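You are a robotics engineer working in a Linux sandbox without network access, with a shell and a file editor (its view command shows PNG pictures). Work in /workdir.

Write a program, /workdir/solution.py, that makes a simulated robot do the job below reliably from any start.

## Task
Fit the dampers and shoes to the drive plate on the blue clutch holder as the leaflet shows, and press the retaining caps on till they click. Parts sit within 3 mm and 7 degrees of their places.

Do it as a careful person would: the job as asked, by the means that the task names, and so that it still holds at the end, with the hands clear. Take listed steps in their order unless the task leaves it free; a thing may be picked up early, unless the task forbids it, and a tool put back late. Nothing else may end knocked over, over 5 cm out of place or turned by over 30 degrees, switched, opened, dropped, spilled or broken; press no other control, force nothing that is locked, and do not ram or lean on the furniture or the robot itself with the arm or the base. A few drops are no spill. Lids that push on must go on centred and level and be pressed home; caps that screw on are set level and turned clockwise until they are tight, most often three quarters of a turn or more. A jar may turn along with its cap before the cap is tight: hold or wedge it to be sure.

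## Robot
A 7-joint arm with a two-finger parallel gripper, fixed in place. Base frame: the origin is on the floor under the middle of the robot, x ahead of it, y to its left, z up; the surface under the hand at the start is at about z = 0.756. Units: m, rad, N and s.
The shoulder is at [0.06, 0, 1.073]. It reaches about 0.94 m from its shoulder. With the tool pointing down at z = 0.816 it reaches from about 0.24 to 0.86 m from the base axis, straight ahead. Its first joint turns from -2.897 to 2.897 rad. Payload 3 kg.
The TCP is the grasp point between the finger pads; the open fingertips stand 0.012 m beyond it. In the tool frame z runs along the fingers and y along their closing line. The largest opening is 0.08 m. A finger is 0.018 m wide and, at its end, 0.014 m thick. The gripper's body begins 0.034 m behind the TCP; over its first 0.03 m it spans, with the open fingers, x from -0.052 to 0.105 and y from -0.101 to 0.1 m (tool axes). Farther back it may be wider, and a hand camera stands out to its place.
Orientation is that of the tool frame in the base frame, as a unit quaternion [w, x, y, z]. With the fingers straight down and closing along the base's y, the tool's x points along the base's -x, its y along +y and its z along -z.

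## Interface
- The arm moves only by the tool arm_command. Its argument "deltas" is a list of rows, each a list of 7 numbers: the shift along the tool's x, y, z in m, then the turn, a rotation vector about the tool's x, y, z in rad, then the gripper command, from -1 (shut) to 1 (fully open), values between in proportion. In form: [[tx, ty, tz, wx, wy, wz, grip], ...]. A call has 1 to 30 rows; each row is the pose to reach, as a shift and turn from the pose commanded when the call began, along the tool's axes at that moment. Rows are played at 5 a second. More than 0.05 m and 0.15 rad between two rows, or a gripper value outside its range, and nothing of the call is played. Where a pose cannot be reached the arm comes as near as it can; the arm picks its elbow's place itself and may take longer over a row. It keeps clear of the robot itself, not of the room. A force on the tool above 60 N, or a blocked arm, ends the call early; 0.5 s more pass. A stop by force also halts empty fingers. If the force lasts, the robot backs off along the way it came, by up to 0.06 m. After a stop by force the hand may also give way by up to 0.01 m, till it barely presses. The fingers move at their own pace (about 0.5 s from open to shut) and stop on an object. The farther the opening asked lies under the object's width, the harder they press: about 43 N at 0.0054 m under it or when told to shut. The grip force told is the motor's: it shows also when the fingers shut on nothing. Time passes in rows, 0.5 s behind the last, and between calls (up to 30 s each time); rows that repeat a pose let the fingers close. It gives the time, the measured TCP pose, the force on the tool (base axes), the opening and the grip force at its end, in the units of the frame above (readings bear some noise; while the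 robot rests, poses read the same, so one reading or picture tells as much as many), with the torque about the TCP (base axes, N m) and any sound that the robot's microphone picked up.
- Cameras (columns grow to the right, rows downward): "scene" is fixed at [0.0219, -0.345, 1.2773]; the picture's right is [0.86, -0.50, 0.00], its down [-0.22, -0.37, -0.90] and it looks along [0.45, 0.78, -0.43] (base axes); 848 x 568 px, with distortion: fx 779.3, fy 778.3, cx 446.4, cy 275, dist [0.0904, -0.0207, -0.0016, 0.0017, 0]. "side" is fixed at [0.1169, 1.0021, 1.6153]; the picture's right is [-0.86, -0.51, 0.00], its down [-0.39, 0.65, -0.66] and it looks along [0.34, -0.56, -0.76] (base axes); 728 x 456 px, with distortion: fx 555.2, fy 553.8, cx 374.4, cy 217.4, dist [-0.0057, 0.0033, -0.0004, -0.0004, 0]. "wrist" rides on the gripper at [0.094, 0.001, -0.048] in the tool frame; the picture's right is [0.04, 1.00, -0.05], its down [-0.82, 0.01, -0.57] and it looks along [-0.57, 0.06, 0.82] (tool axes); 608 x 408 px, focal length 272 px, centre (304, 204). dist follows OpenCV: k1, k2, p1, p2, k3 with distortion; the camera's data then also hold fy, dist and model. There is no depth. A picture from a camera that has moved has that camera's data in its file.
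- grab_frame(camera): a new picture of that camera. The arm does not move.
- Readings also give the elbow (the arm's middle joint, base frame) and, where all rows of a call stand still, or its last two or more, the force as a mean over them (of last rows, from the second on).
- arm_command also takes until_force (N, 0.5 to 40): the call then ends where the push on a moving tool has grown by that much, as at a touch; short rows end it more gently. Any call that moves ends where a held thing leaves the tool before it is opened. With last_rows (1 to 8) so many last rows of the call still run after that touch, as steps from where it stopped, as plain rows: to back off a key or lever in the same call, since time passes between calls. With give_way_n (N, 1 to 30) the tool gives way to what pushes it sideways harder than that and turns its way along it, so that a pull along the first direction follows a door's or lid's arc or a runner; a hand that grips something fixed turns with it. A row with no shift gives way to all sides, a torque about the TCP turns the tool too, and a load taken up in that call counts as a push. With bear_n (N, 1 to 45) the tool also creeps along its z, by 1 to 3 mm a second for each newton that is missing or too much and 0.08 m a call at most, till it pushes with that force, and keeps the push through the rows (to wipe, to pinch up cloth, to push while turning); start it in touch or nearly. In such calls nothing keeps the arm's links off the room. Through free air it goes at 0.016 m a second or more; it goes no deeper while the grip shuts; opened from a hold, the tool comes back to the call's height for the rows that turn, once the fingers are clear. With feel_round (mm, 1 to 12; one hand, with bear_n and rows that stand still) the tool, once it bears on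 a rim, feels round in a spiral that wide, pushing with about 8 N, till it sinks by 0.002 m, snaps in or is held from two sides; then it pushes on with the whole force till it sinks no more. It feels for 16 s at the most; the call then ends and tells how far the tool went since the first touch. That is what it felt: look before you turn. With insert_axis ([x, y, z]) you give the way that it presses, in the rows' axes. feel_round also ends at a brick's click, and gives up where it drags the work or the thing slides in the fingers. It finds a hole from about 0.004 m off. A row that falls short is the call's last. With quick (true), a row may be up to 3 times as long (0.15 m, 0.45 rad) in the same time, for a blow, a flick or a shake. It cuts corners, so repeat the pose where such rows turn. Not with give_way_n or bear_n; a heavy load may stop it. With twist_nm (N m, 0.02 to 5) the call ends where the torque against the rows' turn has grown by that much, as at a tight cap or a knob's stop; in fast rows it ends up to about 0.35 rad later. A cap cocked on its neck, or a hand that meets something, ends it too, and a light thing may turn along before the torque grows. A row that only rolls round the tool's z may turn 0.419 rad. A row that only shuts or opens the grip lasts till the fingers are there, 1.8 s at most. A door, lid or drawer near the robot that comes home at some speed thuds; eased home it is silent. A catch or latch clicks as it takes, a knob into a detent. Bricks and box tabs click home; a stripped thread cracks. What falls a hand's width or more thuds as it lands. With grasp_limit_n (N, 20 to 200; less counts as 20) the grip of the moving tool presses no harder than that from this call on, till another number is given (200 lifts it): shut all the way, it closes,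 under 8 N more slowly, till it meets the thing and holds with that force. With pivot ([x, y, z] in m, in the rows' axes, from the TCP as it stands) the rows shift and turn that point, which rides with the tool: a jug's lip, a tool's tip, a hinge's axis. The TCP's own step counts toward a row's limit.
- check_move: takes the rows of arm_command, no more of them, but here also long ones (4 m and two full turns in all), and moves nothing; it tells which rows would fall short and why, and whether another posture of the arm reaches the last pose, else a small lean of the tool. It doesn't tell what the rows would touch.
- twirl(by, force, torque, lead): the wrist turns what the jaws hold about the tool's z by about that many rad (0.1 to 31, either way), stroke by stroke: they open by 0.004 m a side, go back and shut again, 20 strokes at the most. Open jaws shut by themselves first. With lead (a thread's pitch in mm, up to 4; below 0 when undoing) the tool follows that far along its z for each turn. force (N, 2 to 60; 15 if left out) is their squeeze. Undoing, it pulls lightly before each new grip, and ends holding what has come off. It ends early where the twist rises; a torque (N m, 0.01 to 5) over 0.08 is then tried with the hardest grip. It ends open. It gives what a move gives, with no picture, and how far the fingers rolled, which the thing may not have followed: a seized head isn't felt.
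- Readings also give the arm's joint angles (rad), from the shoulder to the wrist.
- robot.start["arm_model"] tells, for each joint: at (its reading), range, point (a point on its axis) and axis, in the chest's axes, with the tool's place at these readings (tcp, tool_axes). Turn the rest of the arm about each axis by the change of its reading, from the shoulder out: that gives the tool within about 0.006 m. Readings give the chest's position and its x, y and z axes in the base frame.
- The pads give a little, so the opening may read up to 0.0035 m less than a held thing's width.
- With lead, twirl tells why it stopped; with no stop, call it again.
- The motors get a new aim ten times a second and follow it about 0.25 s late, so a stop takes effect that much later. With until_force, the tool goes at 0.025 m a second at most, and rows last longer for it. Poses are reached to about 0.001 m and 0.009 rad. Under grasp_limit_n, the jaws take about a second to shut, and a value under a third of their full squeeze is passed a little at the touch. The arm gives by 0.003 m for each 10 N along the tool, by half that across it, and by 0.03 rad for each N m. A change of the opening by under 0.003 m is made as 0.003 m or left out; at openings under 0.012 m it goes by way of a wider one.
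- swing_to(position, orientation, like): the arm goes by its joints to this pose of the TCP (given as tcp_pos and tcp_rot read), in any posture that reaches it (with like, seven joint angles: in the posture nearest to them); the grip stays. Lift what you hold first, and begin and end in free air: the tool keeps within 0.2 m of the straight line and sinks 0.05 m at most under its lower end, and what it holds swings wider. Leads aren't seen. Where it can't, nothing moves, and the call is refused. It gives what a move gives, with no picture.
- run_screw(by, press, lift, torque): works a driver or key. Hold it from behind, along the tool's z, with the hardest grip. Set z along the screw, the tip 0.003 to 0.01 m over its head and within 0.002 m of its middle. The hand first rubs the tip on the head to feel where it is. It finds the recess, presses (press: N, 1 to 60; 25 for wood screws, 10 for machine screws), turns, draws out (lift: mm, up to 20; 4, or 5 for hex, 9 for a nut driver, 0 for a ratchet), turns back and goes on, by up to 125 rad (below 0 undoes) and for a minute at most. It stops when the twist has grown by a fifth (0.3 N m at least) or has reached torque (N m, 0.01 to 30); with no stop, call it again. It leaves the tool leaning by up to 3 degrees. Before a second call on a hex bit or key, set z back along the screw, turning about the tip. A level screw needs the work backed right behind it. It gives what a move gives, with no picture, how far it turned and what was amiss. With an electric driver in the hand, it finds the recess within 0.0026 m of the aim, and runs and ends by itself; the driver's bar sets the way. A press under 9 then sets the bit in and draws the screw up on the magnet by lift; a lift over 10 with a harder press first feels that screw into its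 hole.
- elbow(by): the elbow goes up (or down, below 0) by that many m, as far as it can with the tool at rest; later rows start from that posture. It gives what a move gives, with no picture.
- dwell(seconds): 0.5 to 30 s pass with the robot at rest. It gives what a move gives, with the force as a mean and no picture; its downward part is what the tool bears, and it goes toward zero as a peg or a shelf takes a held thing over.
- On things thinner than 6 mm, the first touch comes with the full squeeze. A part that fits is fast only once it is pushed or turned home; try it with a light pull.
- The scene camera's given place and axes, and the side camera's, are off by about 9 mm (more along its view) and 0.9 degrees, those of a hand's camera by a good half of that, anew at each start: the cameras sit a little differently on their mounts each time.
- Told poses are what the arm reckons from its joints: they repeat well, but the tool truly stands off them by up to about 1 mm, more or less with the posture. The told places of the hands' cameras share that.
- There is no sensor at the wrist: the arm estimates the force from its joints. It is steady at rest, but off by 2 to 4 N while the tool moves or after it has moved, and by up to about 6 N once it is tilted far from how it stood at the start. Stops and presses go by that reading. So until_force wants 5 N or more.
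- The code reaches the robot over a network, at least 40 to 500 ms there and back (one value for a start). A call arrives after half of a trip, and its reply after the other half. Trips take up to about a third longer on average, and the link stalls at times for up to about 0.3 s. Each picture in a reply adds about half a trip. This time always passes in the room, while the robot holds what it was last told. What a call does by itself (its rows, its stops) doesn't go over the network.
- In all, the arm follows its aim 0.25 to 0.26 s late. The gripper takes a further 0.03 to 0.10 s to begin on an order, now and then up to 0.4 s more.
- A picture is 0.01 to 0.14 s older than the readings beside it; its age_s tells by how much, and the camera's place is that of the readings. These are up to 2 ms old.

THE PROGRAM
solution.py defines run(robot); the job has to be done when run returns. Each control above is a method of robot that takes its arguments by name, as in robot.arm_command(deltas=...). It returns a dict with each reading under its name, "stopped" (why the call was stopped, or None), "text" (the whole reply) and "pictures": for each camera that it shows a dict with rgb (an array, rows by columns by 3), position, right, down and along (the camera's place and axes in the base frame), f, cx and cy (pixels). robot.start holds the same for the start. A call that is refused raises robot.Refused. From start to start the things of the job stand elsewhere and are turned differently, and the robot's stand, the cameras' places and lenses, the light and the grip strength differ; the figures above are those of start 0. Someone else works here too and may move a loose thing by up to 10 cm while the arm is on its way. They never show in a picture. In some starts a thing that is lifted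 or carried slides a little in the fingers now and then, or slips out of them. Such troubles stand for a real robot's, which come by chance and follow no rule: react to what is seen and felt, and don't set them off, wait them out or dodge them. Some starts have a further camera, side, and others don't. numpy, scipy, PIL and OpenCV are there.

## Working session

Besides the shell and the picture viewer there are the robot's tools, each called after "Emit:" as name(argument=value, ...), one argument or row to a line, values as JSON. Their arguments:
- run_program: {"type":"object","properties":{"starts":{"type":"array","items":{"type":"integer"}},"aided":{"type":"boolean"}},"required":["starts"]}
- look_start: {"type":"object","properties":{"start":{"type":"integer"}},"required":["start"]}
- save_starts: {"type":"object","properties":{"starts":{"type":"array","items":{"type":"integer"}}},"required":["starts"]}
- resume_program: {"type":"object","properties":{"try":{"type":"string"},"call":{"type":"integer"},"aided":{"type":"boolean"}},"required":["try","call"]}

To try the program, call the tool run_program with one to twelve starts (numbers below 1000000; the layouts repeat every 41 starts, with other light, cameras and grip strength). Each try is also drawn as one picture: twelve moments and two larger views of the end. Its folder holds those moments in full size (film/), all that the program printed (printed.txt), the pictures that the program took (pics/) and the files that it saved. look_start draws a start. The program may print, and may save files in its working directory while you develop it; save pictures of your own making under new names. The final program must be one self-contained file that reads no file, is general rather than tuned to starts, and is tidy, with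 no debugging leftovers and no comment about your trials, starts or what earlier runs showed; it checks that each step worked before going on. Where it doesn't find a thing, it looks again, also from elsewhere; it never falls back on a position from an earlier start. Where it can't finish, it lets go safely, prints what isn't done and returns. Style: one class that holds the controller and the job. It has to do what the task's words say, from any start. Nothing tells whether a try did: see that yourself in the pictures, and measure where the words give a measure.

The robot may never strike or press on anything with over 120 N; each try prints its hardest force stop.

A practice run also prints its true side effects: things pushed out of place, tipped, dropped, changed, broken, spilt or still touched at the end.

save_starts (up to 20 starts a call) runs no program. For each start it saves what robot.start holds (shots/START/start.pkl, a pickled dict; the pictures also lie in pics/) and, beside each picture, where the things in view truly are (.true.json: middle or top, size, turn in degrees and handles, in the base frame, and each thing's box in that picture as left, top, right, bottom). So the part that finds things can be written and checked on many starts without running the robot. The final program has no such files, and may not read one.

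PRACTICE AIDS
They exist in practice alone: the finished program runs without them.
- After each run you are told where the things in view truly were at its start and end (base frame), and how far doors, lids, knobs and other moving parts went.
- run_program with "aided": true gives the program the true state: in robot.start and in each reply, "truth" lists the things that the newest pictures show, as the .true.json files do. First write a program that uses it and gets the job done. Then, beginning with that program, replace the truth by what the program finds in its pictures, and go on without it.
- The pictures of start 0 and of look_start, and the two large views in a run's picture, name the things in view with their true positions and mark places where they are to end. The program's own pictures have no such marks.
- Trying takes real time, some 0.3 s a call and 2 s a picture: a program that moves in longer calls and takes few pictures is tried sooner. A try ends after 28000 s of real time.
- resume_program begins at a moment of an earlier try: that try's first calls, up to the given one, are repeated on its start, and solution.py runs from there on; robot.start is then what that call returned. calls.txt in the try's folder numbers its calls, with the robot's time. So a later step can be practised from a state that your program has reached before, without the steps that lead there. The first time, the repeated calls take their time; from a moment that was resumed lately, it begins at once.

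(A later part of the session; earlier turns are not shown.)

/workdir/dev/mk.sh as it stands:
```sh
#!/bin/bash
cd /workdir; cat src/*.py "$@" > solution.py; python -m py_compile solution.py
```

```bash
cd /workdir; cat src/00_head.py src/10_init.py src/30_pictures.py src/40_shapes.py
```

```text
"""Fits the dampers, shoes and retaining caps of a centrifugal clutch to its drive plate.

Lengths are in m and angles in rad, except in the drawings of the hand and the parts,
which are in mm and degrees. A pose is a 4 x 4 matrix in the base frame.
"""
import itertools
from contextlib import suppress
from operator import attrgetter
from types import SimpleNamespace as Record

import cv2
import numpy as np
from numpy.linalg import inv, norm
from scipy import fft
from scipy.cluster.hierarchy import fclusterdata
from scipy.ndimage import gaussian_filter1d
from scipy.optimize import least_squares
from scipy.spatial import cKDTree
from scipy.spatial.transform import Rotation

MM = 1e-3
UP = np.array([0.0, 0.0, 1.0])
DOWNWARD = np.diag([-1.0, 1.0, -1.0])
SHOULDER = np.array([0.06, 0.0, 1.073])
WRIST_REACH = 0.716
WRIST_TURN = (-2.0, 3.57)
FINGERTIP = 0.012
NOMINAL_BENCH = 0.756
KINDS = ("damper", "shoe", "cap")

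# The clutch; its common scale is measured at each start. Tops count from the bench.
PLATE = Record(radius=56.4, top=38.0)
HUB = Record(radius=12.1, top=64.0)
PIVOT = Record(circle=43.0, angle=0.0, radius=4.05, top=60.9, chamfer=0.8)
PEG = Record(circle=40.0, angle=72.0, radius=2.8, top=49.6, chamfer=0.3)
HEIGHT = {"damper": 13.0, "shoe": 15.0, "cap": 11.0}
RADIUS = {"damper": 6.4, "cap": 7.5}
SHOE = Record(inner=29.5, outer=52.5, lining=55.4, end=94.0, boss=10.8, middle=(37.0, 42.0))
BOARD = 0.010

# The plan of the bench on which parts and free room are sought.
CELL, CELLS = 0.002, 450

# Search widths, in pixels, for the rounds of a fit.
FINE = (3, 2, 2, 1.5, 1.5, 1, 1, 1)
BY_SCORE = attrgetter("score")


def turn(vector):
    return Rotation.from_rotvec(vector).as_matrix()


def rotvec(matrix):
    return Rotation.from_matrix(matrix[:3, :3]).as_rotvec()


def frame(position=(0, 0, 0), rotation=np.eye(3)):
    pose = np.eye(4)
    pose[:3, :3], pose[:3, 3] = rotation[:3, :3], position
    return pose


def apply(pose, points):
    return np.asarray(points) @ pose[:3, :3].T + pose[:3, 3]


def shifted(pose, by):
    return frame(pose[:3, 3] + by, pose)


def hand(yaw, pitch=0.0, roll=0.0):
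    """Fingers down and camera facing along yaw; pitch above 0 raises the camera."""
    return Rotation.from_euler("ZYX", [yaw, pitch, roll]).as_matrix() @ DOWNWARD


def hand_angles(pose):
    return Rotation.from_matrix(pose[:3, :3] @ DOWNWARD).as_euler("ZYX")


def heading(angle):
    return np.stack([np.cos(angle), np.sin(angle), np.zeros_like(angle)], -1)


def polar(distance, degrees):
    return distance * heading(np.radians(degrees))


def azimuth(point):
    return np.arctan2(point[..., 1] - SHOULDER[1], point[..., 0] - SHOULDER[0])


def apart(a, b=SHOULDER):
    """Level distance."""
    return norm((a - b)[..., :2], axis=-1)


def wrap(angle, period=2 * np.pi):
    return (angle + period / 2) % period - period / 2


def tilt(pose):
    return np.arccos(np.clip(pose[2, 2], -1, 1))


def arc(radius, z, centre=0.0, span=(0, 360), count=41):
    return centre + polar(radius, np.linspace(*span, count)) + z * UP


def lathe(profile, centre=0.0):
    return np.vstack([arc(radius, z, centre)[:-1] for radius, z in profile])


def box(x, y, z):
    return np.array(list(itertools.product(x, y, z)), float)


def blur(image, sigma):
    return cv2.GaussianBlur(image, (0, 0), sigma)


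def disc(radius):
    return cv2.getStructuringElement(cv2.MORPH_ELLIPSE, (2 * round(radius / CELL) + 1,) * 2)


def likeness(kind, rgb):
    """Grows with the yellow of brass for caps, and with darkness for all else."""
    red, green, blue = np.moveaxis(np.log(np.maximum(rgb, 0) + 15), -1, 0)
    return (red + 3 * green) / 4 - blue if kind == "cap" else -(red + green + blue) / 3


class ClutchFitter:
    """Controls the arm and does the job, with the wrist camera as its eye."""

    def __init__(self, robot):
        self.robot = robot
        self.clicked = False
        self.read(robot.start)
        self.aim = self.pose.copy()
        self.width = 0.08
        picture = robot.grab_frame(camera="wrist")["pictures"]["wrist"]
        self.mount = inv(self.pose) @ self.told_pose(picture)
        self.fix = np.eye(4)
        self.bench = NOMINAL_BENCH
        self.scale = 1.0
        self.holder = None
        self.fitted = []
        self.loose = []
        self.held = None
        self.setbacks = 0
        self.blocks = []
        self.cloud = np.zeros((0, 3))
        self.scenery = np.zeros((0, 4))
        self.free_spots = np.zeros((0, 3))

    # ------------------------------------------------------------------ pictures

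    @staticmethod
    def told_pose(picture):
        axes = np.array([picture["right"], picture["down"], picture["along"]]).T
        return frame(picture["position"], turn(rotvec(axes)))

    def make_view(self, picture):
        """A wrist picture with its camera's pose and a mask of what the fingers leave free."""
        told = self.told_pose(picture)
        view = Record(rgb=blur(picture["rgb"].astype(np.float32), 0.6), told=told, pose=told @ self.fix,
                      tool=told @ inv(self.mount), f=picture["f"], features=None, screens=np.zeros((0, 5)),
                      centre=np.array([picture["cx"], picture["cy"]]) - 0.5)
        free = np.ones(view.rgb.shape[:2], np.uint8)
        tip = box((-9, 9), (0, 14.5), (-6, 11))
        shank = np.vstack([box((-10, 10), (8, 16), [-6]), box((-11, 11), (17, 28), (-22, -40))])
        for piece, side in itertools.product((tip, shank), (-1, 1)):
            corners = (piece * MM + [0, self.opening / 2, 0]) * [1, side, 1]
            pixels = self.project(view, apply(view.tool, corners))
            cv2.fillConvexPoly(free, cv2.convexHull(np.round(pixels).astype(np.int32)), 0)
        view.free = cv2.erode(free, np.ones((5, 5)))
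        edges = self.edge_field(view.rgb, 0.025)
        view.edges = np.dstack([edges.real, edges.imag])
        return view

    @staticmethod
    def project(view, points):
        local = (points - view.pose[:3, 3]) @ view.pose[:3, :3]
        return local[..., :2] / np.maximum(local[..., 2:], 1e-3) * view.f + view.centre

    @staticmethod
    def sample(image, pixels, how=cv2.INTER_LINEAR):
        return cv2.remap(image, pixels.astype(np.float32), None, how)

    def colours(self, view, points):
        """The colours seen at a grid of points; NaN where the view does not show them."""
        pixels = self.project(view, points)
        rgb = self.sample(view.rgb, pixels)
        rgb[self.sample(view.free.astype(np.float32), pixels) < 0.999] = np.nan
        return rgb

    @staticmethod
    def plan_grid(centre, z, cells=CELLS, cell=CELL):
        steps = (np.arange(cells) - cells // 2) * cell
        x, y = np.meshgrid(centre[0] + steps, centre[1] + steps)
        return np.dstack([x, y, np.full_like(x, z)])

    @staticmethod
    def consensus(layers, share=0.5, least=1):
        """A quantile over the views that have a value; NaN where too few have one."""
        ordered = np.sort(layers, axis=0)
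        count = np.isfinite(ordered).sum(0, keepdims=True)
        value = np.take_along_axis(ordered, np.round((count - 1) * share).astype(int), 0)
        return np.where(count >= least, value, np.nan)[0]

    @staticmethod
    def match_features(views):
        """Pairs of view numbers, and the two rays (camera axes) on which they see the same spot."""
        sift = cv2.SIFT_create(1500, contrastThreshold=0.01, enable_precise_upscale=True)
        for view in views:
            if view.features is None:
                points, codes = sift.detectAndCompute(view.rgb.mean(2).astype(np.uint8), view.free)
                rays = np.c_[(np.array([p.pt for p in points]) - view.centre) / view.f, np.ones(len(points))]
                view.features = rays / norm(rays, axis=1)[:, None], np.sqrt(codes / codes.sum(1)[:, None])
        pairs, rays = [], []
        for (i, one), (j, other) in itertools.combinations(enumerate(views), 2):
            if 0.04 < norm(one.told[:3, 3] - other.told[:3, 3]) < 0.32:
                alike = one.features[1] @ other.features[1].T
                a, b = np.arange(len(alike)), alike.argmax(1)
                best, mutual = alike[a, b], alike.argmax(0)[b] == a
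                alike[a, b] = 0
                good = mutual & (1 - best < 0.7 * (1 - alike.max(1)))
                pairs += [(i, j)] * good.sum()
                rays.append(np.stack([one.features[0][a[good]], other.features[0][b[good]]], 1))
        return np.array(pairs), np.concatenate(rays)

    def calibrate(self, views):
        """Finds how the camera truly sits and the bench's height; returns the spots seen, in space."""
        pairs, rays = self.match_features(views)
        told = np.array([view.told for view in views])

        def cross_rays(x):
            poses = (told @ frame(x[:3] * MM, turn(x[3:] * MM)))[pairs]
            origin, along = poses[..., :3, 3], np.einsum("nkij,nkj->nki", poses[..., :3, :3], rays)
            base, normal = origin[:, 1] - origin[:, 0], np.cross(along[:, 0], along[:, 1])
            sine = norm(normal, axis=1) + 1e-9
            depth = np.stack([(np.cross(base, along[:, k]) * normal).sum(1) / sine ** 2 for k in (1, 0)], 1)
            miss = (base * normal).sum(1) / sine / norm(depth, axis=1)
            return miss, depth.min(1), (origin + along * depth[..., None]).mean(1)

        x = np.zeros(6)
        for tolerance in (0.06, 0.02, 0.008, 0.003):
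            miss, depth, _ = cross_rays(x)
            keep = (abs(miss) < tolerance) & (depth > 0.05) & (depth < 0.7)
            pairs, rays = pairs[keep], rays[keep]
            _, group, count = np.unique(pairs @ [len(views), 1], return_inverse=True, return_counts=True)
            weight = np.sqrt(20 / (20 + count[group]))
            x = least_squares(lambda y: np.r_[np.arcsinh(cross_rays(y)[0] * 4 / tolerance) * weight, y / 20], x).x
        self.fix = frame(x[:3] * MM, turn(x[3:] * MM))
        for view in views:
            view.pose = view.told @ self.fix
        cloud = cross_rays(x)[2]
        for band in (0.03, 0.004):
            self.bench = np.median(cloud[abs(cloud[:, 2] - self.bench) < band, 2])
        return cloud

    # ------------------------------------------------------------------ shapes
    # A shape has edges, (points, is a convex body whose outline counts), and solids,
    # upright cylinders (x, y, bottom, top, radius) that hide what is behind them.

    def scaled(self, edges, solids, origin=(0, 0, 0)):
        size = self.scale * MM
        x, y, z = origin
        return Record(edges=[((points - origin) * size, body) for points, body in edges],
                      solids=(np.array(solids) - [x, y, z, z, 0]) * size)

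    @staticmethod
    def placed(pose, solids):
        return np.c_[apply(pose, solids[:, :3]), solids[:, 3:] + [pose[2, 3], 0]]

    @staticmethod
    def shoe_outline(z):
        pivot, peg = polar(PIVOT.circle, PIVOT.angle), polar(PEG.circle, PEG.angle)
        end = np.linspace(polar(SHOE.inner, SHOE.end), polar(SHOE.outer, SHOE.end), 20) + z * UP
        return [arc(SHOE.inner, z, span=(3, SHOE.end)), arc(SHOE.boss, z, pivot, (-160, 10)), end,
                arc(SHOE.outer, z, span=(12, SHOE.end), count=60), arc(7.0, z, peg), arc(4.05, z, pivot, count=25),
                arc(1.65, z, polar(36, 34), count=13)]

    def part_shape(self, kind, pose=np.eye(4)):
        """A part about its middle; a shoe lacks the edges of the face that it lies on in a pose."""
        height = HEIGHT[kind]
        if kind == "shoe":
            faces = [z for z, sign in ((height, 1), (0, -1)) if sign * pose[2, 2] > -0.4]
            lines = [line for z in faces
                     for line in [*self.shoe_outline(z), arc(SHOE.lining, abs(z - 1), span=(20, 91))]]
            solids = [(*polar(41, angle)[:2], 0, height, 11.5) for angle in range(14, 79, 8)]
            solids.append((PIVOT.circle, 0, 0, height, SHOE.boss))
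            return self.scaled([(line, False) for line in lines], solids, polar(*SHOE.middle) + height / 2 * UP)
        radius = RADIUS[kind]
        if kind == "damper":
            profile = [(radius - 0.8, 0), (radius, 0.8), (radius, height - 0.8), (radius - 0.8, height)]
            rings = [arc(2.8, 0.6), arc(2.8, height - 0.6)]
            solid = (0, 0, 0.6, height - 0.6, radius)
        else:
            profile = [(radius, 0), (radius, height - 2.2), (radius - 2, height)]
            rings = [arc(5.2, 0), *(arc(*step) for step in profile)]
            solid = (0, 0, 0, height, radius)
        return self.scaled([(lathe(profile), True)] + [(ring, False) for ring in rings], [solid], height / 2 * UP)

    def holder_shape(self, fitted=()):
        """The holder about the middle of its foot, with the fitted (kind, station)."""
        edges, solids = [(arc(HUB.radius, HUB.top - 1), False)], [(0, 0, 0, HUB.top - 1, HUB.radius)]
        edges += [(arc(PLATE.radius, PLATE.top - 0.7, span=(120 * station, 120 * station + 120)), False)
                  for station in range(3) if ("shoe", station) not in fitted]
        for pin, station in itertools.product((PIVOT, PEG), range(3)):
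            foot = polar(pin.circle, pin.angle + 120 * station)
            profile = [(pin.radius, PLATE.top), (pin.radius, pin.top - pin.chamfer),
                       (pin.radius - pin.chamfer, pin.top)]
            edges.append((lathe(profile, foot), True))
            solids.append((*foot[:2], 0, pin.top, pin.radius))
        shape = self.scaled(edges, solids)
        for kind, station in fitted:
            seat, part = self.seat(kind, station), self.part_shape(kind)
            shape.solids = np.vstack([shape.solids, self.placed(seat, part.solids)])
            shape.edges += [(apply(seat, line), body) for line, body in part.edges]
        return shape

    def seat(self, kind, station):
        """Where a part belongs, in the holder's frame."""
        pin = PEG if kind == "damper" else PIVOT
        middle = polar(*SHOE.middle) if kind == "shoe" else polar(pin.circle, pin.angle)
        middle = middle + UP * (PLATE.top + HEIGHT[kind] / 2 + HEIGHT["shoe"] * (kind == "cap"))
        return frame(rotation=turn(UP * station * 2 * np.pi / 3)) @ frame(middle * self.scale * MM)
```

```bash
cd /workdir; cat src/60_fit.py; cat dev/r.py; cat dev/dbg.py; ls runs/041_start52871; ls runs/041_start52871/pics | wc -l
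```

```text
    # ------------------------------------------------------------------ fitting shapes to edges

    @staticmethod
    def hidden(points, eye, solids):
        """Whether a solid stands between each point and the eye, all in the shape's frame."""
        ray, start = (eye - points)[:, None], points[:, None]
        rise = np.where(abs(ray[..., 2]) < 1e-9, 1e-9, ray[..., 2])
        ends = [(z - start[..., 2]) / rise for z in (solids[:, 2] + 0.1 * MM, solids[:, 3] - 0.1 * MM)]
        enter, leave = np.maximum(np.minimum(*ends), 0), np.maximum(*ends)
        offset = solids[:, :2] - start[..., :2]
        nearest = (offset * ray[..., :2]).sum(2) / ((ray[..., :2] ** 2).sum(2) + 1e-12)
        miss = norm(offset - ray[..., :2] * np.clip(nearest, enter, leave)[..., None], axis=2)
        return ((leave > enter) & (miss < solids[:, 4] - 0.3 * MM)).any(1)

    def visible_edges(self, view, shape, pose):
        """Points along the edges in view, in the shape's frame, and their normals in the picture."""
        eye, found = apply(inv(pose), view.pose[:3, 3]), []
        for points, body in shape.edges:
            pixels, solids = self.project(view, apply(pose, points)), shape.solids
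            if body:
                middle = points.mean(0)
                own = (apart(solids[:, :3], middle) < 0.1 * MM) & (solids[:, 4] < apart(points, middle).max() + MM)
                order = cv2.convexHull(pixels.astype(np.float32), returnPoints=False).ravel()
                order = np.append(order, order[0])
                points, pixels, solids = points[order], pixels[order], solids[~own]
            step = np.diff(pixels, axis=0)
            length = norm(step, axis=1) + 1e-9
            way = np.r_[0, np.cumsum(length)]
            stops = np.arange(1, way[-1], max(2, way[-1] / 200))
            k = np.searchsorted(way, stops) - 1
            spots = points[k] + (points[k + 1] - points[k]) * ((stops - way[k]) / length[k])[:, None]
            rows = np.c_[spots, step[k, 1] / length[k], -step[k, 0] / length[k]]
            found.append(rows[~self.hidden(spots, eye, solids)])
        rows = np.vstack(found)
        if len(view.screens):
            rows = rows[~self.hidden(apply(pose, rows[:, :3]), view.pose[:3, 3], view.screens)]
        if len(rows):
            pixels = self.project(view, apply(pose, rows[None, :, :3]))
            rows = rows[self.sample(view.free, pixels, cv2.INTER_NEAREST)[0] > 0]
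        return rows[:, :3], rows[:, 3:]

    def seek_edges(self, view, pixels, normals, width):
        """Offset in pixels to the nearest clear edge along each normal, and how clear it is (0 to 1)."""
        reach = np.ceil(2.5 * width) + 2
        along = np.arange(-reach, reach + 0.01, 0.25)
        profile = self.sample(view.rgb, pixels[:, None] + along[:, None] * normals[:, None], cv2.INTER_LANCZOS4)
        slope = 4 * gaussian_filter1d(profile, 2, axis=1, order=1)
        strength = norm(slope, axis=2) / np.sqrt(np.maximum(profile.mean(2), 0) + 10)
        peak = np.zeros_like(strength)
        middle = strength[:, 1:-1]
        peak[:, 1:-1] = middle * ((middle > strength[:, 2:]) & (middle >= strength[:, :-2]))
        k = np.argmax(np.sqrt(peak) * np.exp(-0.5 * (along / width) ** 2), 1).clip(1, len(along) - 2)
        before, at, after = (strength[np.arange(len(k)), k + step] for step in (-1, 0, 1))
        offset = along[k] + 0.25 * np.clip(0.5 * (before - after) / (before + after - 2 * at - 1e-9), -1, 1)
        return offset, at ** 2 / (at ** 2 + 0.8)

    def agreement(self, views, shape, pose, shifts=np.zeros((1, 3))):
        """How well the pictures' edges run along the shape's, for each shift of it: 0 by chance, 1 at best."""
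        total, count = np.zeros(len(shifts)), 10
        for view in views:
            points, normals = self.visible_edges(view, shape, pose)
            if len(points):
                moved = self.project(view, pose[:3, 3] + shifts) - self.project(view, pose[:3, 3])
                field = self.sample(view.edges, self.project(view, apply(pose, points)) + moved[:, None])
                across = (normals @ [1, 1j]) ** 2
                total += field.reshape(len(shifts), -1) @ np.c_[across.real, across.imag].ravel().astype(np.float32)
                count += len(points)
        return total / count

    def slide(self, views, shape, pose, reach, axes=np.eye(3)):
        """The pose, shifted by whole mm up to reach along the axes, that agrees best with the views."""
        shifts = np.stack(np.meshgrid(*[np.arange(-r, r + 1) * MM for r in reach]), -1).reshape(-1, 3) @ axes.T
        return shifted(pose, shifts[self.agreement(views, shape, pose, shifts).argmax()])

    def fit(self, views, shape, start, spread, widths=FINE, factor=1.0, axes=np.eye(3)):
        """Draws a shape onto the edges in the views, searching ever less widely (pixels).

        spread is the doubt about the start: shifts along and turns about the axes, and the scale.
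        """
        total, pose = np.zeros(7), start
        for width in widths:
            sized = frame(pose[:3, 3], pose * (factor + total[6]))
            normal = np.diag(np.maximum(spread, 1e-7) ** -2.0)
            pull = -normal @ total
            for view in views:
                points, normals = self.visible_edges(view, shape, sized)
                if not len(points):
                    continue
                points = apply(sized, points)
                offset, clear = self.seek_edges(view, self.project(view, points), normals, width)
                weight = clear / (1 + (offset / (0.6 * width + 0.3)) ** 2) ** 2 / width ** 2
                local = apply(inv(view.pose), points)
                slope = np.c_[normals, -(normals * local[:, :2]).sum(1) / local[:, 2]] * view.f / local[:, 2:]
                slope, arm = slope @ view.pose[:3, :3].T, points - pose[:3, 3]
                jacobian = np.c_[slope @ axes, np.cross(arm, slope) @ axes, (slope * arm).sum(1)]
                normal += jacobian.T @ (jacobian * weight[:, None])
                pull += jacobian.T @ (offset * weight)
            total += np.linalg.solve(normal, pull)
            pose = frame(start[:3, 3] + axes @ total[:3], turn(axes @ total[3:6]) @ start[:3, :3])
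        factor += total[6]
        score = self.agreement(views, shape, frame(pose[:3, 3], pose * factor))[0]
        return Record(pose=pose, factor=factor, score=score)

    def measure_holder(self, views, place):
        """The holder's pose from its rough place; the first time, also the clutch's scale."""
        foot, doubt = frame([*place[:2], self.bench]), 0.02 * (self.holder is None)
        if doubt:
            bare = self.holder_shape()
            rims = Record(edges=[edge for edge in bare.edges if not edge[1]], solids=bare.solids[:1])
            rough = max((self.fit(views, rims, foot, [0.003, 0.003, 0.0003, 0, 0, 0, doubt], (4, 2, 1.5, 1), factor)
                         for factor in np.arange(0.88, 1.13, 0.02) / self.scale), key=BY_SCORE)
            foot, self.scale = rough.pose, self.scale * rough.factor
        shape, turned = self.holder_shape(self.fitted), []
        for yaw in np.radians(np.arange(0, 360 if len(self.fitted) % 3 else 120, 4)):
            start = self.slide(views[::2], shape, frame(foot[:3, 3], turn(UP * yaw)), (15, 15, 0))
            turned.append(self.fit(views[::2], shape, start, [0.001, 0.001, 0, 0, 0, 0.05, 0], (3, 1.5, 1)))
        result = max((self.fit(views, shape, rough.pose, [0.003, 0.003, 0.001, 0, 0, 0.05, doubt], FINE)
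                      for rough in sorted(turned, key=BY_SCORE)[-6:]), key=BY_SCORE)
        self.scale *= result.factor
        return result

    def bore_mismatch(self, views, pose):
        """0 where the end of a cap that faces the views is dark just if it is the open one, up to 1."""
        misses = []
        for view in views:
            eye = apply(inv(pose), view.pose[:3, 3])
            if abs(eye[2]) > 0.4 * norm(eye):
                end = np.sign(eye[2]) * (HEIGHT["cap"] / 2 - 1)
                rings = np.stack([arc(radius, end) for radius in (1.5, 6.5)], 1) * self.scale * MM
                middle, rim = likeness("bore", self.consensus(self.colours(view, apply(pose, rings))))
                misses.append(np.nan_to_num(abs(np.clip((middle - rim - 0.3) / 0.4, 0, 1) - (eye[2] < 0))))
        return np.mean(misses or 0)

    def colour_mismatch(self, kind, views, pose):
        """0 for a cap that looks like brass or a damper that does not, up to 1."""
        core = pose[:3, 3] + box(*[(-0.003, 0, 0.003)] * 3)[None]
        yellow = likeness("cap", self.consensus(np.vstack([self.colours(view, core)[0] for view in views])))
        return np.nan_to_num(np.clip((0.3 - yellow if kind == "cap" else yellow - 0.3) / 0.1, 0, 1))

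    def measure_part(self, views, guess, hopeless, enough):
        """A loose part's full pose from a rough one.

        It is also tried on its side, unless its score on an end or a face is hopeless or good enough.
        """
        kind, place = guess.kind, guess.pose[:3, 3]

        def attempt(start, reach, freedom):
            shape = self.part_shape(kind, start)
            result = self.fit(views, shape, self.slide(views, shape, start, reach), [0.003] * 3 + [freedom] * 3 + [0])
            flaw = 0.25 * self.bore_mismatch(views, result.pose) if kind == "cap" else 0
            flaw += 0.4 * self.colour_mismatch(kind, views, result.pose) if kind != "shoe" else 0
            return Record(kind=kind, pose=result.pose, score=result.score - flaw, tries=0)

        if kind == "shoe":
            leans = [0 * UP, *polar(0.1, np.arange(0, 360, 60))]
            level = [(frame(place, turn(lean) @ guess.pose[:3, :3]), (3, 3, 3), 0.1) for lean in leans]
            middle = [*place[:2], self.bench + (SHOE.lining - SHOE.middle[0]) * self.scale * MM]
            on_edge = turn(polar(np.pi / 2, SHOE.middle[1] + 90))
            floors = () if self.on_holder(place) else (0, BOARD)
            on_side = [(frame(middle + floor * UP, turn(yaw * UP) @ on_edge), (30, 30, 0), 0.2)
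                       for yaw in np.radians(np.arange(0, 360, 12)) for floor in floors]
        else:
            ends = [0, np.pi] if kind == "cap" else [0]
            level = [(frame(place, turn(polar(angle, 0))), (8, 8, 8), 0) for angle in ends]
            leans = [polar(angle, np.arange(0, 360, 20)) for angle in np.radians([62, 90, 118])]
            on_side = [(frame(place, turn(lean)), (8, 8, 8), 0.3) for lean in [0 * UP, *np.vstack(leans)]]
        results = [attempt(*start) for start in level]
        if hopeless < max(result.score for result in results) < enough:
            results += [attempt(*start) for start in on_side]
        return max(results, key=BY_SCORE)
"""replay helper: state + view of a snap of a debug run"""
from h import *
import json, pickle
def load_run(run):
    R=f'/workdir/runs/{run}/'
    S,scen,free=pickle.load(open(R+'states.pkl','rb'))
    fs=sorted(glob.glob(R+'pics/*wrist.png'),key=lambda f:int(f.split('/')[-1].split('_')[0]))[2:]
    def at(i):
        c=object.__new__(ClutchFitter); import copy; vars(c).update(copy.deepcopy(S[i])); c.scenery,c.free_spots=scen,free; c.note=lambda *a,**k:None
        p=json.load(open(fs[i][:-3]+'json')); p['rgb']=cv2.imread(fs[i])[...,::-1]
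        return c,c.make_view(p)
    at.S=S
    return at
def zoom(c,v,point,half,k,items=(),g=0.55):
    mid=c.project(v,point); size=int(2*half*k); M=np.array([[-k,0,size/2+k*mid[0]],[0,-k,size/2+k*mid[1]]])
    im=cv2.warpAffine(u8(v.rgb,g),M,(size,size),flags=cv2.INTER_CUBIC)
    for shape,pose,col in items:
        P,n=c.visible_edges(v,shape,pose)
        for p in c.project(v,apply(pose,P))@M[:,:2].T+M[:,2]: cv2.circle(im,tuple(np.round(p*16).astype(int).tolist()),24,col,-1,cv2.LINE_AA,4)
    return im
def first_map(run):
    at=load_run(run); k=next(i for i,s in enumerate(at.S) if s['holder'] is not None)
    c=at(k)[0]; c.setbacks=0; V=[at(i)[1] for i in range(k-19,k)]
    f=f'/workdir/dev/cache/cloud_{run}.pkl'
    try: c.cloud=pickle.load(open(f,'rb'))
    except FileNotFoundError: c.cloud=c.calibrate(V); pickle.dump(c.cloud,open(f,'wb'))
    for v in V: v.pose=v.told@c.fix
    return c,V[3:13]
def show_plan(c,plan):
    img,grid,bench=plan; im=np.nan_to_num(np.exp(img)-10).clip(0,255).astype(np.uint8)[...,::-1].copy()
    px=lambda p:tuple(np.round((p[:2]-grid[0,0,:2])/CELL).astype(int).tolist())
    for p in c.scenery: cv2.circle(im,px(p),0,(0,0,255) if p[3]>.01 else (255,0,0) if p[3]<.002 else (0,255,255))
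    for p in c.free_spots: cv2.circle(im,px(p),2,(0,160,0))
    return im[::-1]


class Dbg(ClutchFitter):
    lines = []; tiles = []; checks = set()

    states = []; truth = []

    def snap(self):
        r = self.robot.grab_frame(camera="wrist"); self.truth = r.get('truth', [])
        import copy
        self.states.append(copy.deepcopy({k: getattr(self, k) for k in 'mount fix bench scale holder fitted loose held opening width aim pose'.split()}) | dict(truth=self.truth, time=self.reply['time_s']))
        return self.make_view(r["pictures"]["wrist"])

    def read(self, reply):
        super().read(reply)
        s = reply.get('stopped') or ''
        if 'left the tool' in s: self.note('SLIP', self.held.kind if self.held else None, 'from holder %.0f height %.0f' % (apart(self.pose[:3, 3], self.holder[:3, 3]) / MM, (self.pose[2, 3] - self.bench) / MM))
        elif s and s.split(':')[-1][:14] not in self.checks or '60' in s:
            import traceback
            self.checks.add(s.split(':')[-1][:14]); self.note('STOP', '>'.join(f.name for f in traceback.extract_stack()[-6:-2]), s)

    def run(self):
        super().run()
        if len(self.fitted) == 9 and getattr(self, 'after', False):
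            self.look_over_bench()
            for p in self.loose:
                self.note('FALSE', p.kind, p.score, p.pose[:3, 3]); self.attempt(self.examine, p)
            self.attempt(self.withdraw)

    def note(self, name, *values, shown=None, plan=None, text=None):
        np.set_printoptions(precision=3, suppress=True, linewidth=200)
        if text is not None:
            self.lines.append('   chk ' + text.replace('\n', ' ')[:200]) if text[:25] not in self.checks or 'short' in text else None
            self.checks.add(text[:25]); return
        f = lambda v: '%.2f' % v if isinstance(v, float) else str(np.round(v, 3 if abs(v).max() < 1 and v[-1] > .7 else 1)) if isinstance(v, np.ndarray) else str(v)
        self.lines.append('%d %s ' % (self.reply['time_s'], name) + ' '.join(map(f, values)))
        if name in ('held', 'examine') and self.truth:
            v, _, pose = shown; t = min([t for t in self.truth if 'centre' in t], key=lambda t: norm(t['centre'] - pose[:3, 3]))
            e = t['centre'] - apply(pose, [-.0026, -.0025, 0] if 'shoe' in t['name'] else [0, 0, 0])
            self.lines[-1] += ' T%s %s' % (np.round((v.tool[:3, :3].T @ e if name == 'held' else e) / MM, 1), t.get('tilt'))
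        if shown: self.lines[-1] += ' #%d' % (len(self.states) - 1)
        open('notes.txt', 'w').write('\n'.join(self.lines) + '\n')
        u8 = lambda rgb: np.ascontiguousarray((255 * (np.nan_to_num(rgb).clip(0, 255) / 255) ** .7).astype(np.uint8)[..., ::-1])
        if shown:
            v, shape, pose = shown; size = 150
            al = self.project(v, apply(pose, np.vstack([e for e, _ in shape.edges]))); lo, hi = al.min(0) - 12, al.max(0) + 12
            k = size / max(hi - lo); mid = (lo + hi) / 2; M = np.array([[-k, 0, size / 2 + k * mid[0]], [0, -k, size / 2 + k * mid[1]]])
            im = cv2.warpAffine(u8(v.rgb), M, (size, size), flags=cv2.INTER_CUBIC); P, n = self.visible_edges(v, shape, pose)
            if len(P):
                for p in (self.project(v, apply(pose, P)) @ M[:, :2].T + M[:, 2])[::1 if k > 2 else 3]: cv2.circle(im, tuple(np.round(p).astype(int).tolist()), 0, (0, 0, 255), -1)
            cv2.putText(im, self.lines[-1][:20], (2, 12), 0, .42, (255, 0, 255)); self.tiles.append(im)
        if plan: self.plan = plan

    def dump(self):
        import pickle; pickle.dump((self.states, self.scenery, self.free_spots), open('states.pkl', 'wb'))
        t = self.tiles + [np.zeros((150, 150, 3), np.uint8)] * (-len(self.tiles) % 12)
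        if t: cv2.imwrite('tiles.png', np.vstack([np.hstack(t[i:i + 12]) for i in range(0, len(t), 12)]))
        if hasattr(self, 'plan'):
            img, grid, bench = self.plan; im = np.nan_to_num(np.exp(img) - 10).clip(0, 255).astype(np.uint8)[..., ::-1].copy(); im[~bench] //= 2
            px = lambda p: tuple(np.round((p[:2] - grid[0, 0, :2]) / CELL).astype(int).tolist())
            for p in self.scenery: cv2.circle(im, px(p), 1 if p[3] > .01 else 0, (0, 0, 255) if p[3] > .01 else (255, 0, 0) if p[3] < .002 else (0, 255, 255))
            for p in self.free_spots: cv2.circle(im, px(p), 2, (0, 160, 0))
            cv2.imwrite('plan.png', im[::-1])


def run(robot):
    c = Dbg(robot)
    try:
        c.run()
    finally:
        c.dump()
calls.txt
film
film.png
pics
printed.txt
solution.py
876
```

```bash
cd /workdir; dev/mk.sh dev/dbg.py
```

```text
(no output)
```

Emit:
run_program(
  starts=[52871,350,391],
)

```text
start 52871: the program ran to its end; ended at 2660 s after 1151 calls; force stops 0; side effects: none; picture: runs/042_start52871/film.png
truly, at the start (base frame, m): clutch holder middle [0.415, 0.578, 0.784], turned -14.0 degrees; rubber damper middle [0.528, 0.551, 0.768], turned 156.0 degrees; clutch shoe middle [0.185, 0.693, 0.768], turned -175.0 degrees; rubber damper middle [0.434, 0.436, 0.758], turned -83.0 degrees; clutch shoe middle [0.293, 0.686, 0.765], turned -104.0 degrees; rubber damper middle [0.53, 0.429, 0.768], turned 10.0 degrees; clutch shoe middle [0.247, 0.819, 0.768], turned 22.0 degrees; retaining cap middle [0.484, 0.466, 0.767], turned -102.0 degrees; retaining cap middle [0.468, 0.531, 0.757], turned -146.0 degrees; retaining cap middle [0.566, 0.535, 0.767], turned -178.0 degrees; damper board middle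 [0.545, 0.509, 0.756], turned -22.0 degrees; shoe board middle [0.205, 0.714, 0.756], turned -44.0 degrees; broken clip middle [0.563, 0.658, 0.753], turned 9.0 degrees
truly, at the end (base frame, m): clutch holder middle [0.416, 0.579, 0.784], turned -14.0 degrees; rubber damper middle [0.414, 0.538, 0.797], turned 163.0 degrees; clutch shoe middle [0.4, 0.609, 0.798], turned 75.0 degrees; rubber damper middle [0.452, 0.598, 0.797], turned -124.0 degrees; clutch shoe middle [0.45, 0.577, 0.798], turned -43.0 degrees; rubber damper middle [0.382, 0.601, 0.797], turned 75.0 degrees; clutch shoe middle [0.397, 0.549, 0.798], turned -165.0 degrees; retaining cap middle [0.427, 0.621, 0.812], turned -87.0 degrees; retaining cap middle [0.468, 0.531, 0.757], turned -146.0 degrees; retaining cap middle [0.374, 0.567, 0.812], turned -168.0 degrees; damper board middle [0.545, 0.509, 0.756], turned -22.0 degrees
Setback: no loose cap is to be seen.
Setback: no loose cap is to be seen.
Setback: no loose cap is to be seen.
Setback: no loose cap is to be seen.
Setback: no loose cap is to be seen.
Setback: no loose cap is to be seen.
Setback: no loose cap is to be seen.
Setback: no loose cap is to be seen.
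Setback: no loose cap is to be seen.
Setback: no loose cap is to be seen.
Setback: no loose cap is to be seen.
Setback: no loose cap is to be seen.
Setback: no loose cap is to be seen.
Setback: no loose cap is to be seen.
Setback: no loose cap is to be seen.
Setback: no loose cap is to be seen.
Setback: no loose cap is to be seen.
Setback: no loose cap is to be seen.
Setback: no loose cap is to be seen.
Setback: no loose cap is to be seen.
Not done: 1 cap(s) not fitted.

start 350: the program ran to its end; ended at 894 s after 519 calls; force stops 0; side effects: none; picture: runs/042_start350/film.png
truly, at the start (base frame, m): clutch holder middle [0.415, 0.579, 0.784], turned -14.0 degrees; rubber damper middle [0.528, 0.551, 0.768], turned 156.0 degrees; clutch shoe middle [0.185, 0.693, 0.768], turned -175.0 degrees; rubber damper middle [0.434, 0.436, 0.758], turned -83.0 degrees; clutch shoe middle [0.295, 0.682, 0.764], turned -97.0 degrees; rubber damper middle [0.53, 0.429, 0.768], turned 10.0 degrees; clutch shoe middle [0.247, 0.819, 0.768], turned 22.0 degrees; retaining cap middle [0.484, 0.466, 0.767], turned -102.0 degrees; retaining cap middle [0.481, 0.525, 0.759], turned -115.0 degrees; retaining cap middle [0.566, 0.535, 0.767], turned -178.0 degrees; shoe board middle [0.205, 0.714, 0.756], turned -44.0 degrees
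truly, at the end (base frame, m): clutch holder middle [0.414, 0.578, 0.784], turned -14.0 degrees; rubber damper middle [0.413, 0.538, 0.797], turned 169.0 degrees; clutch shoe middle [0.398, 0.609, 0.798], turned 75.0 degrees; rubber damper middle [0.45, 0.598, 0.797], turned -124.0 degrees; clutch shoe middle [0.397, 0.549, 0.798], turned -163.0 degrees; rubber damper middle [0.38, 0.6, 0.797], turned 72.0 degrees; clutch shoe middle [0.449, 0.577, 0.798], turned -44.0 degrees; retaining cap middle [0.425, 0.621, 0.812], turned -93.0 degrees; retaining cap middle [0.446, 0.548, 0.812], turned 121.0 degrees; retaining cap middle [0.372, 0.566, 0.812], turned -167.0 degrees; damper board middle [0.545, 0.509, 0.756], turned -22.0 degrees
Setback: there is no room or reach for the hand.
All dampers, shoes and caps are fitted.

start 391: the program ran to its end; ended at 873 s after 516 calls; force stops 0; side effects: none; picture: runs/042_start391/film.png
truly, at the start (base frame, m): clutch holder middle [0.415, 0.578, 0.784], turned -14.0 degrees; rubber damper middle [0.528, 0.551, 0.768], turned 156.0 degrees; clutch shoe middle [0.185, 0.693, 0.768], turned -175.0 degrees; rubber damper middle [0.434, 0.436, 0.758], turned -83.0 degrees; clutch shoe middle [0.292, 0.686, 0.765], turned -104.0 degrees; rubber damper middle [0.53, 0.429, 0.768], turned 10.0 degrees; clutch shoe middle [0.247, 0.819, 0.768], turned 22.0 degrees; retaining cap middle [0.484, 0.466, 0.767], turned -102.0 degrees; retaining cap middle [0.47, 0.531, 0.757], turned -154.0 degrees; retaining cap middle [0.566, 0.535, 0.767], turned -178.0 degrees; damper board middle [0.545, 0.509, 0.756], turned -22.0 degrees
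truly, at the end (base frame, m): clutch holder middle [0.413, 0.579, 0.784], turned -13.0 degrees; rubber damper middle [0.413, 0.538, 0.797], turned 165.0 degrees; clutch shoe middle [0.396, 0.549, 0.798], turned -163.0 degrees; rubber damper middle [0.378, 0.6, 0.797], turned -21.0 degrees; clutch shoe middle [0.448, 0.578, 0.798], turned -43.0 degrees; rubber damper middle [0.449, 0.599, 0.797], turned -29.0 degrees; clutch shoe middle [0.396, 0.609, 0.798], turned 77.0 degrees; retaining cap middle [0.423, 0.622, 0.812], turned -89.0 degrees; retaining cap middle [0.445, 0.549, 0.812], turned 113.0 degrees; retaining cap middle [0.371, 0.566, 0.812], turned -149.0 degrees; damper board middle [0.545, 0.509, 0.756], turned -22.0 degrees
Setback: the shoe sits badly between the fingers.
All dampers, shoes and caps are fitted.
```

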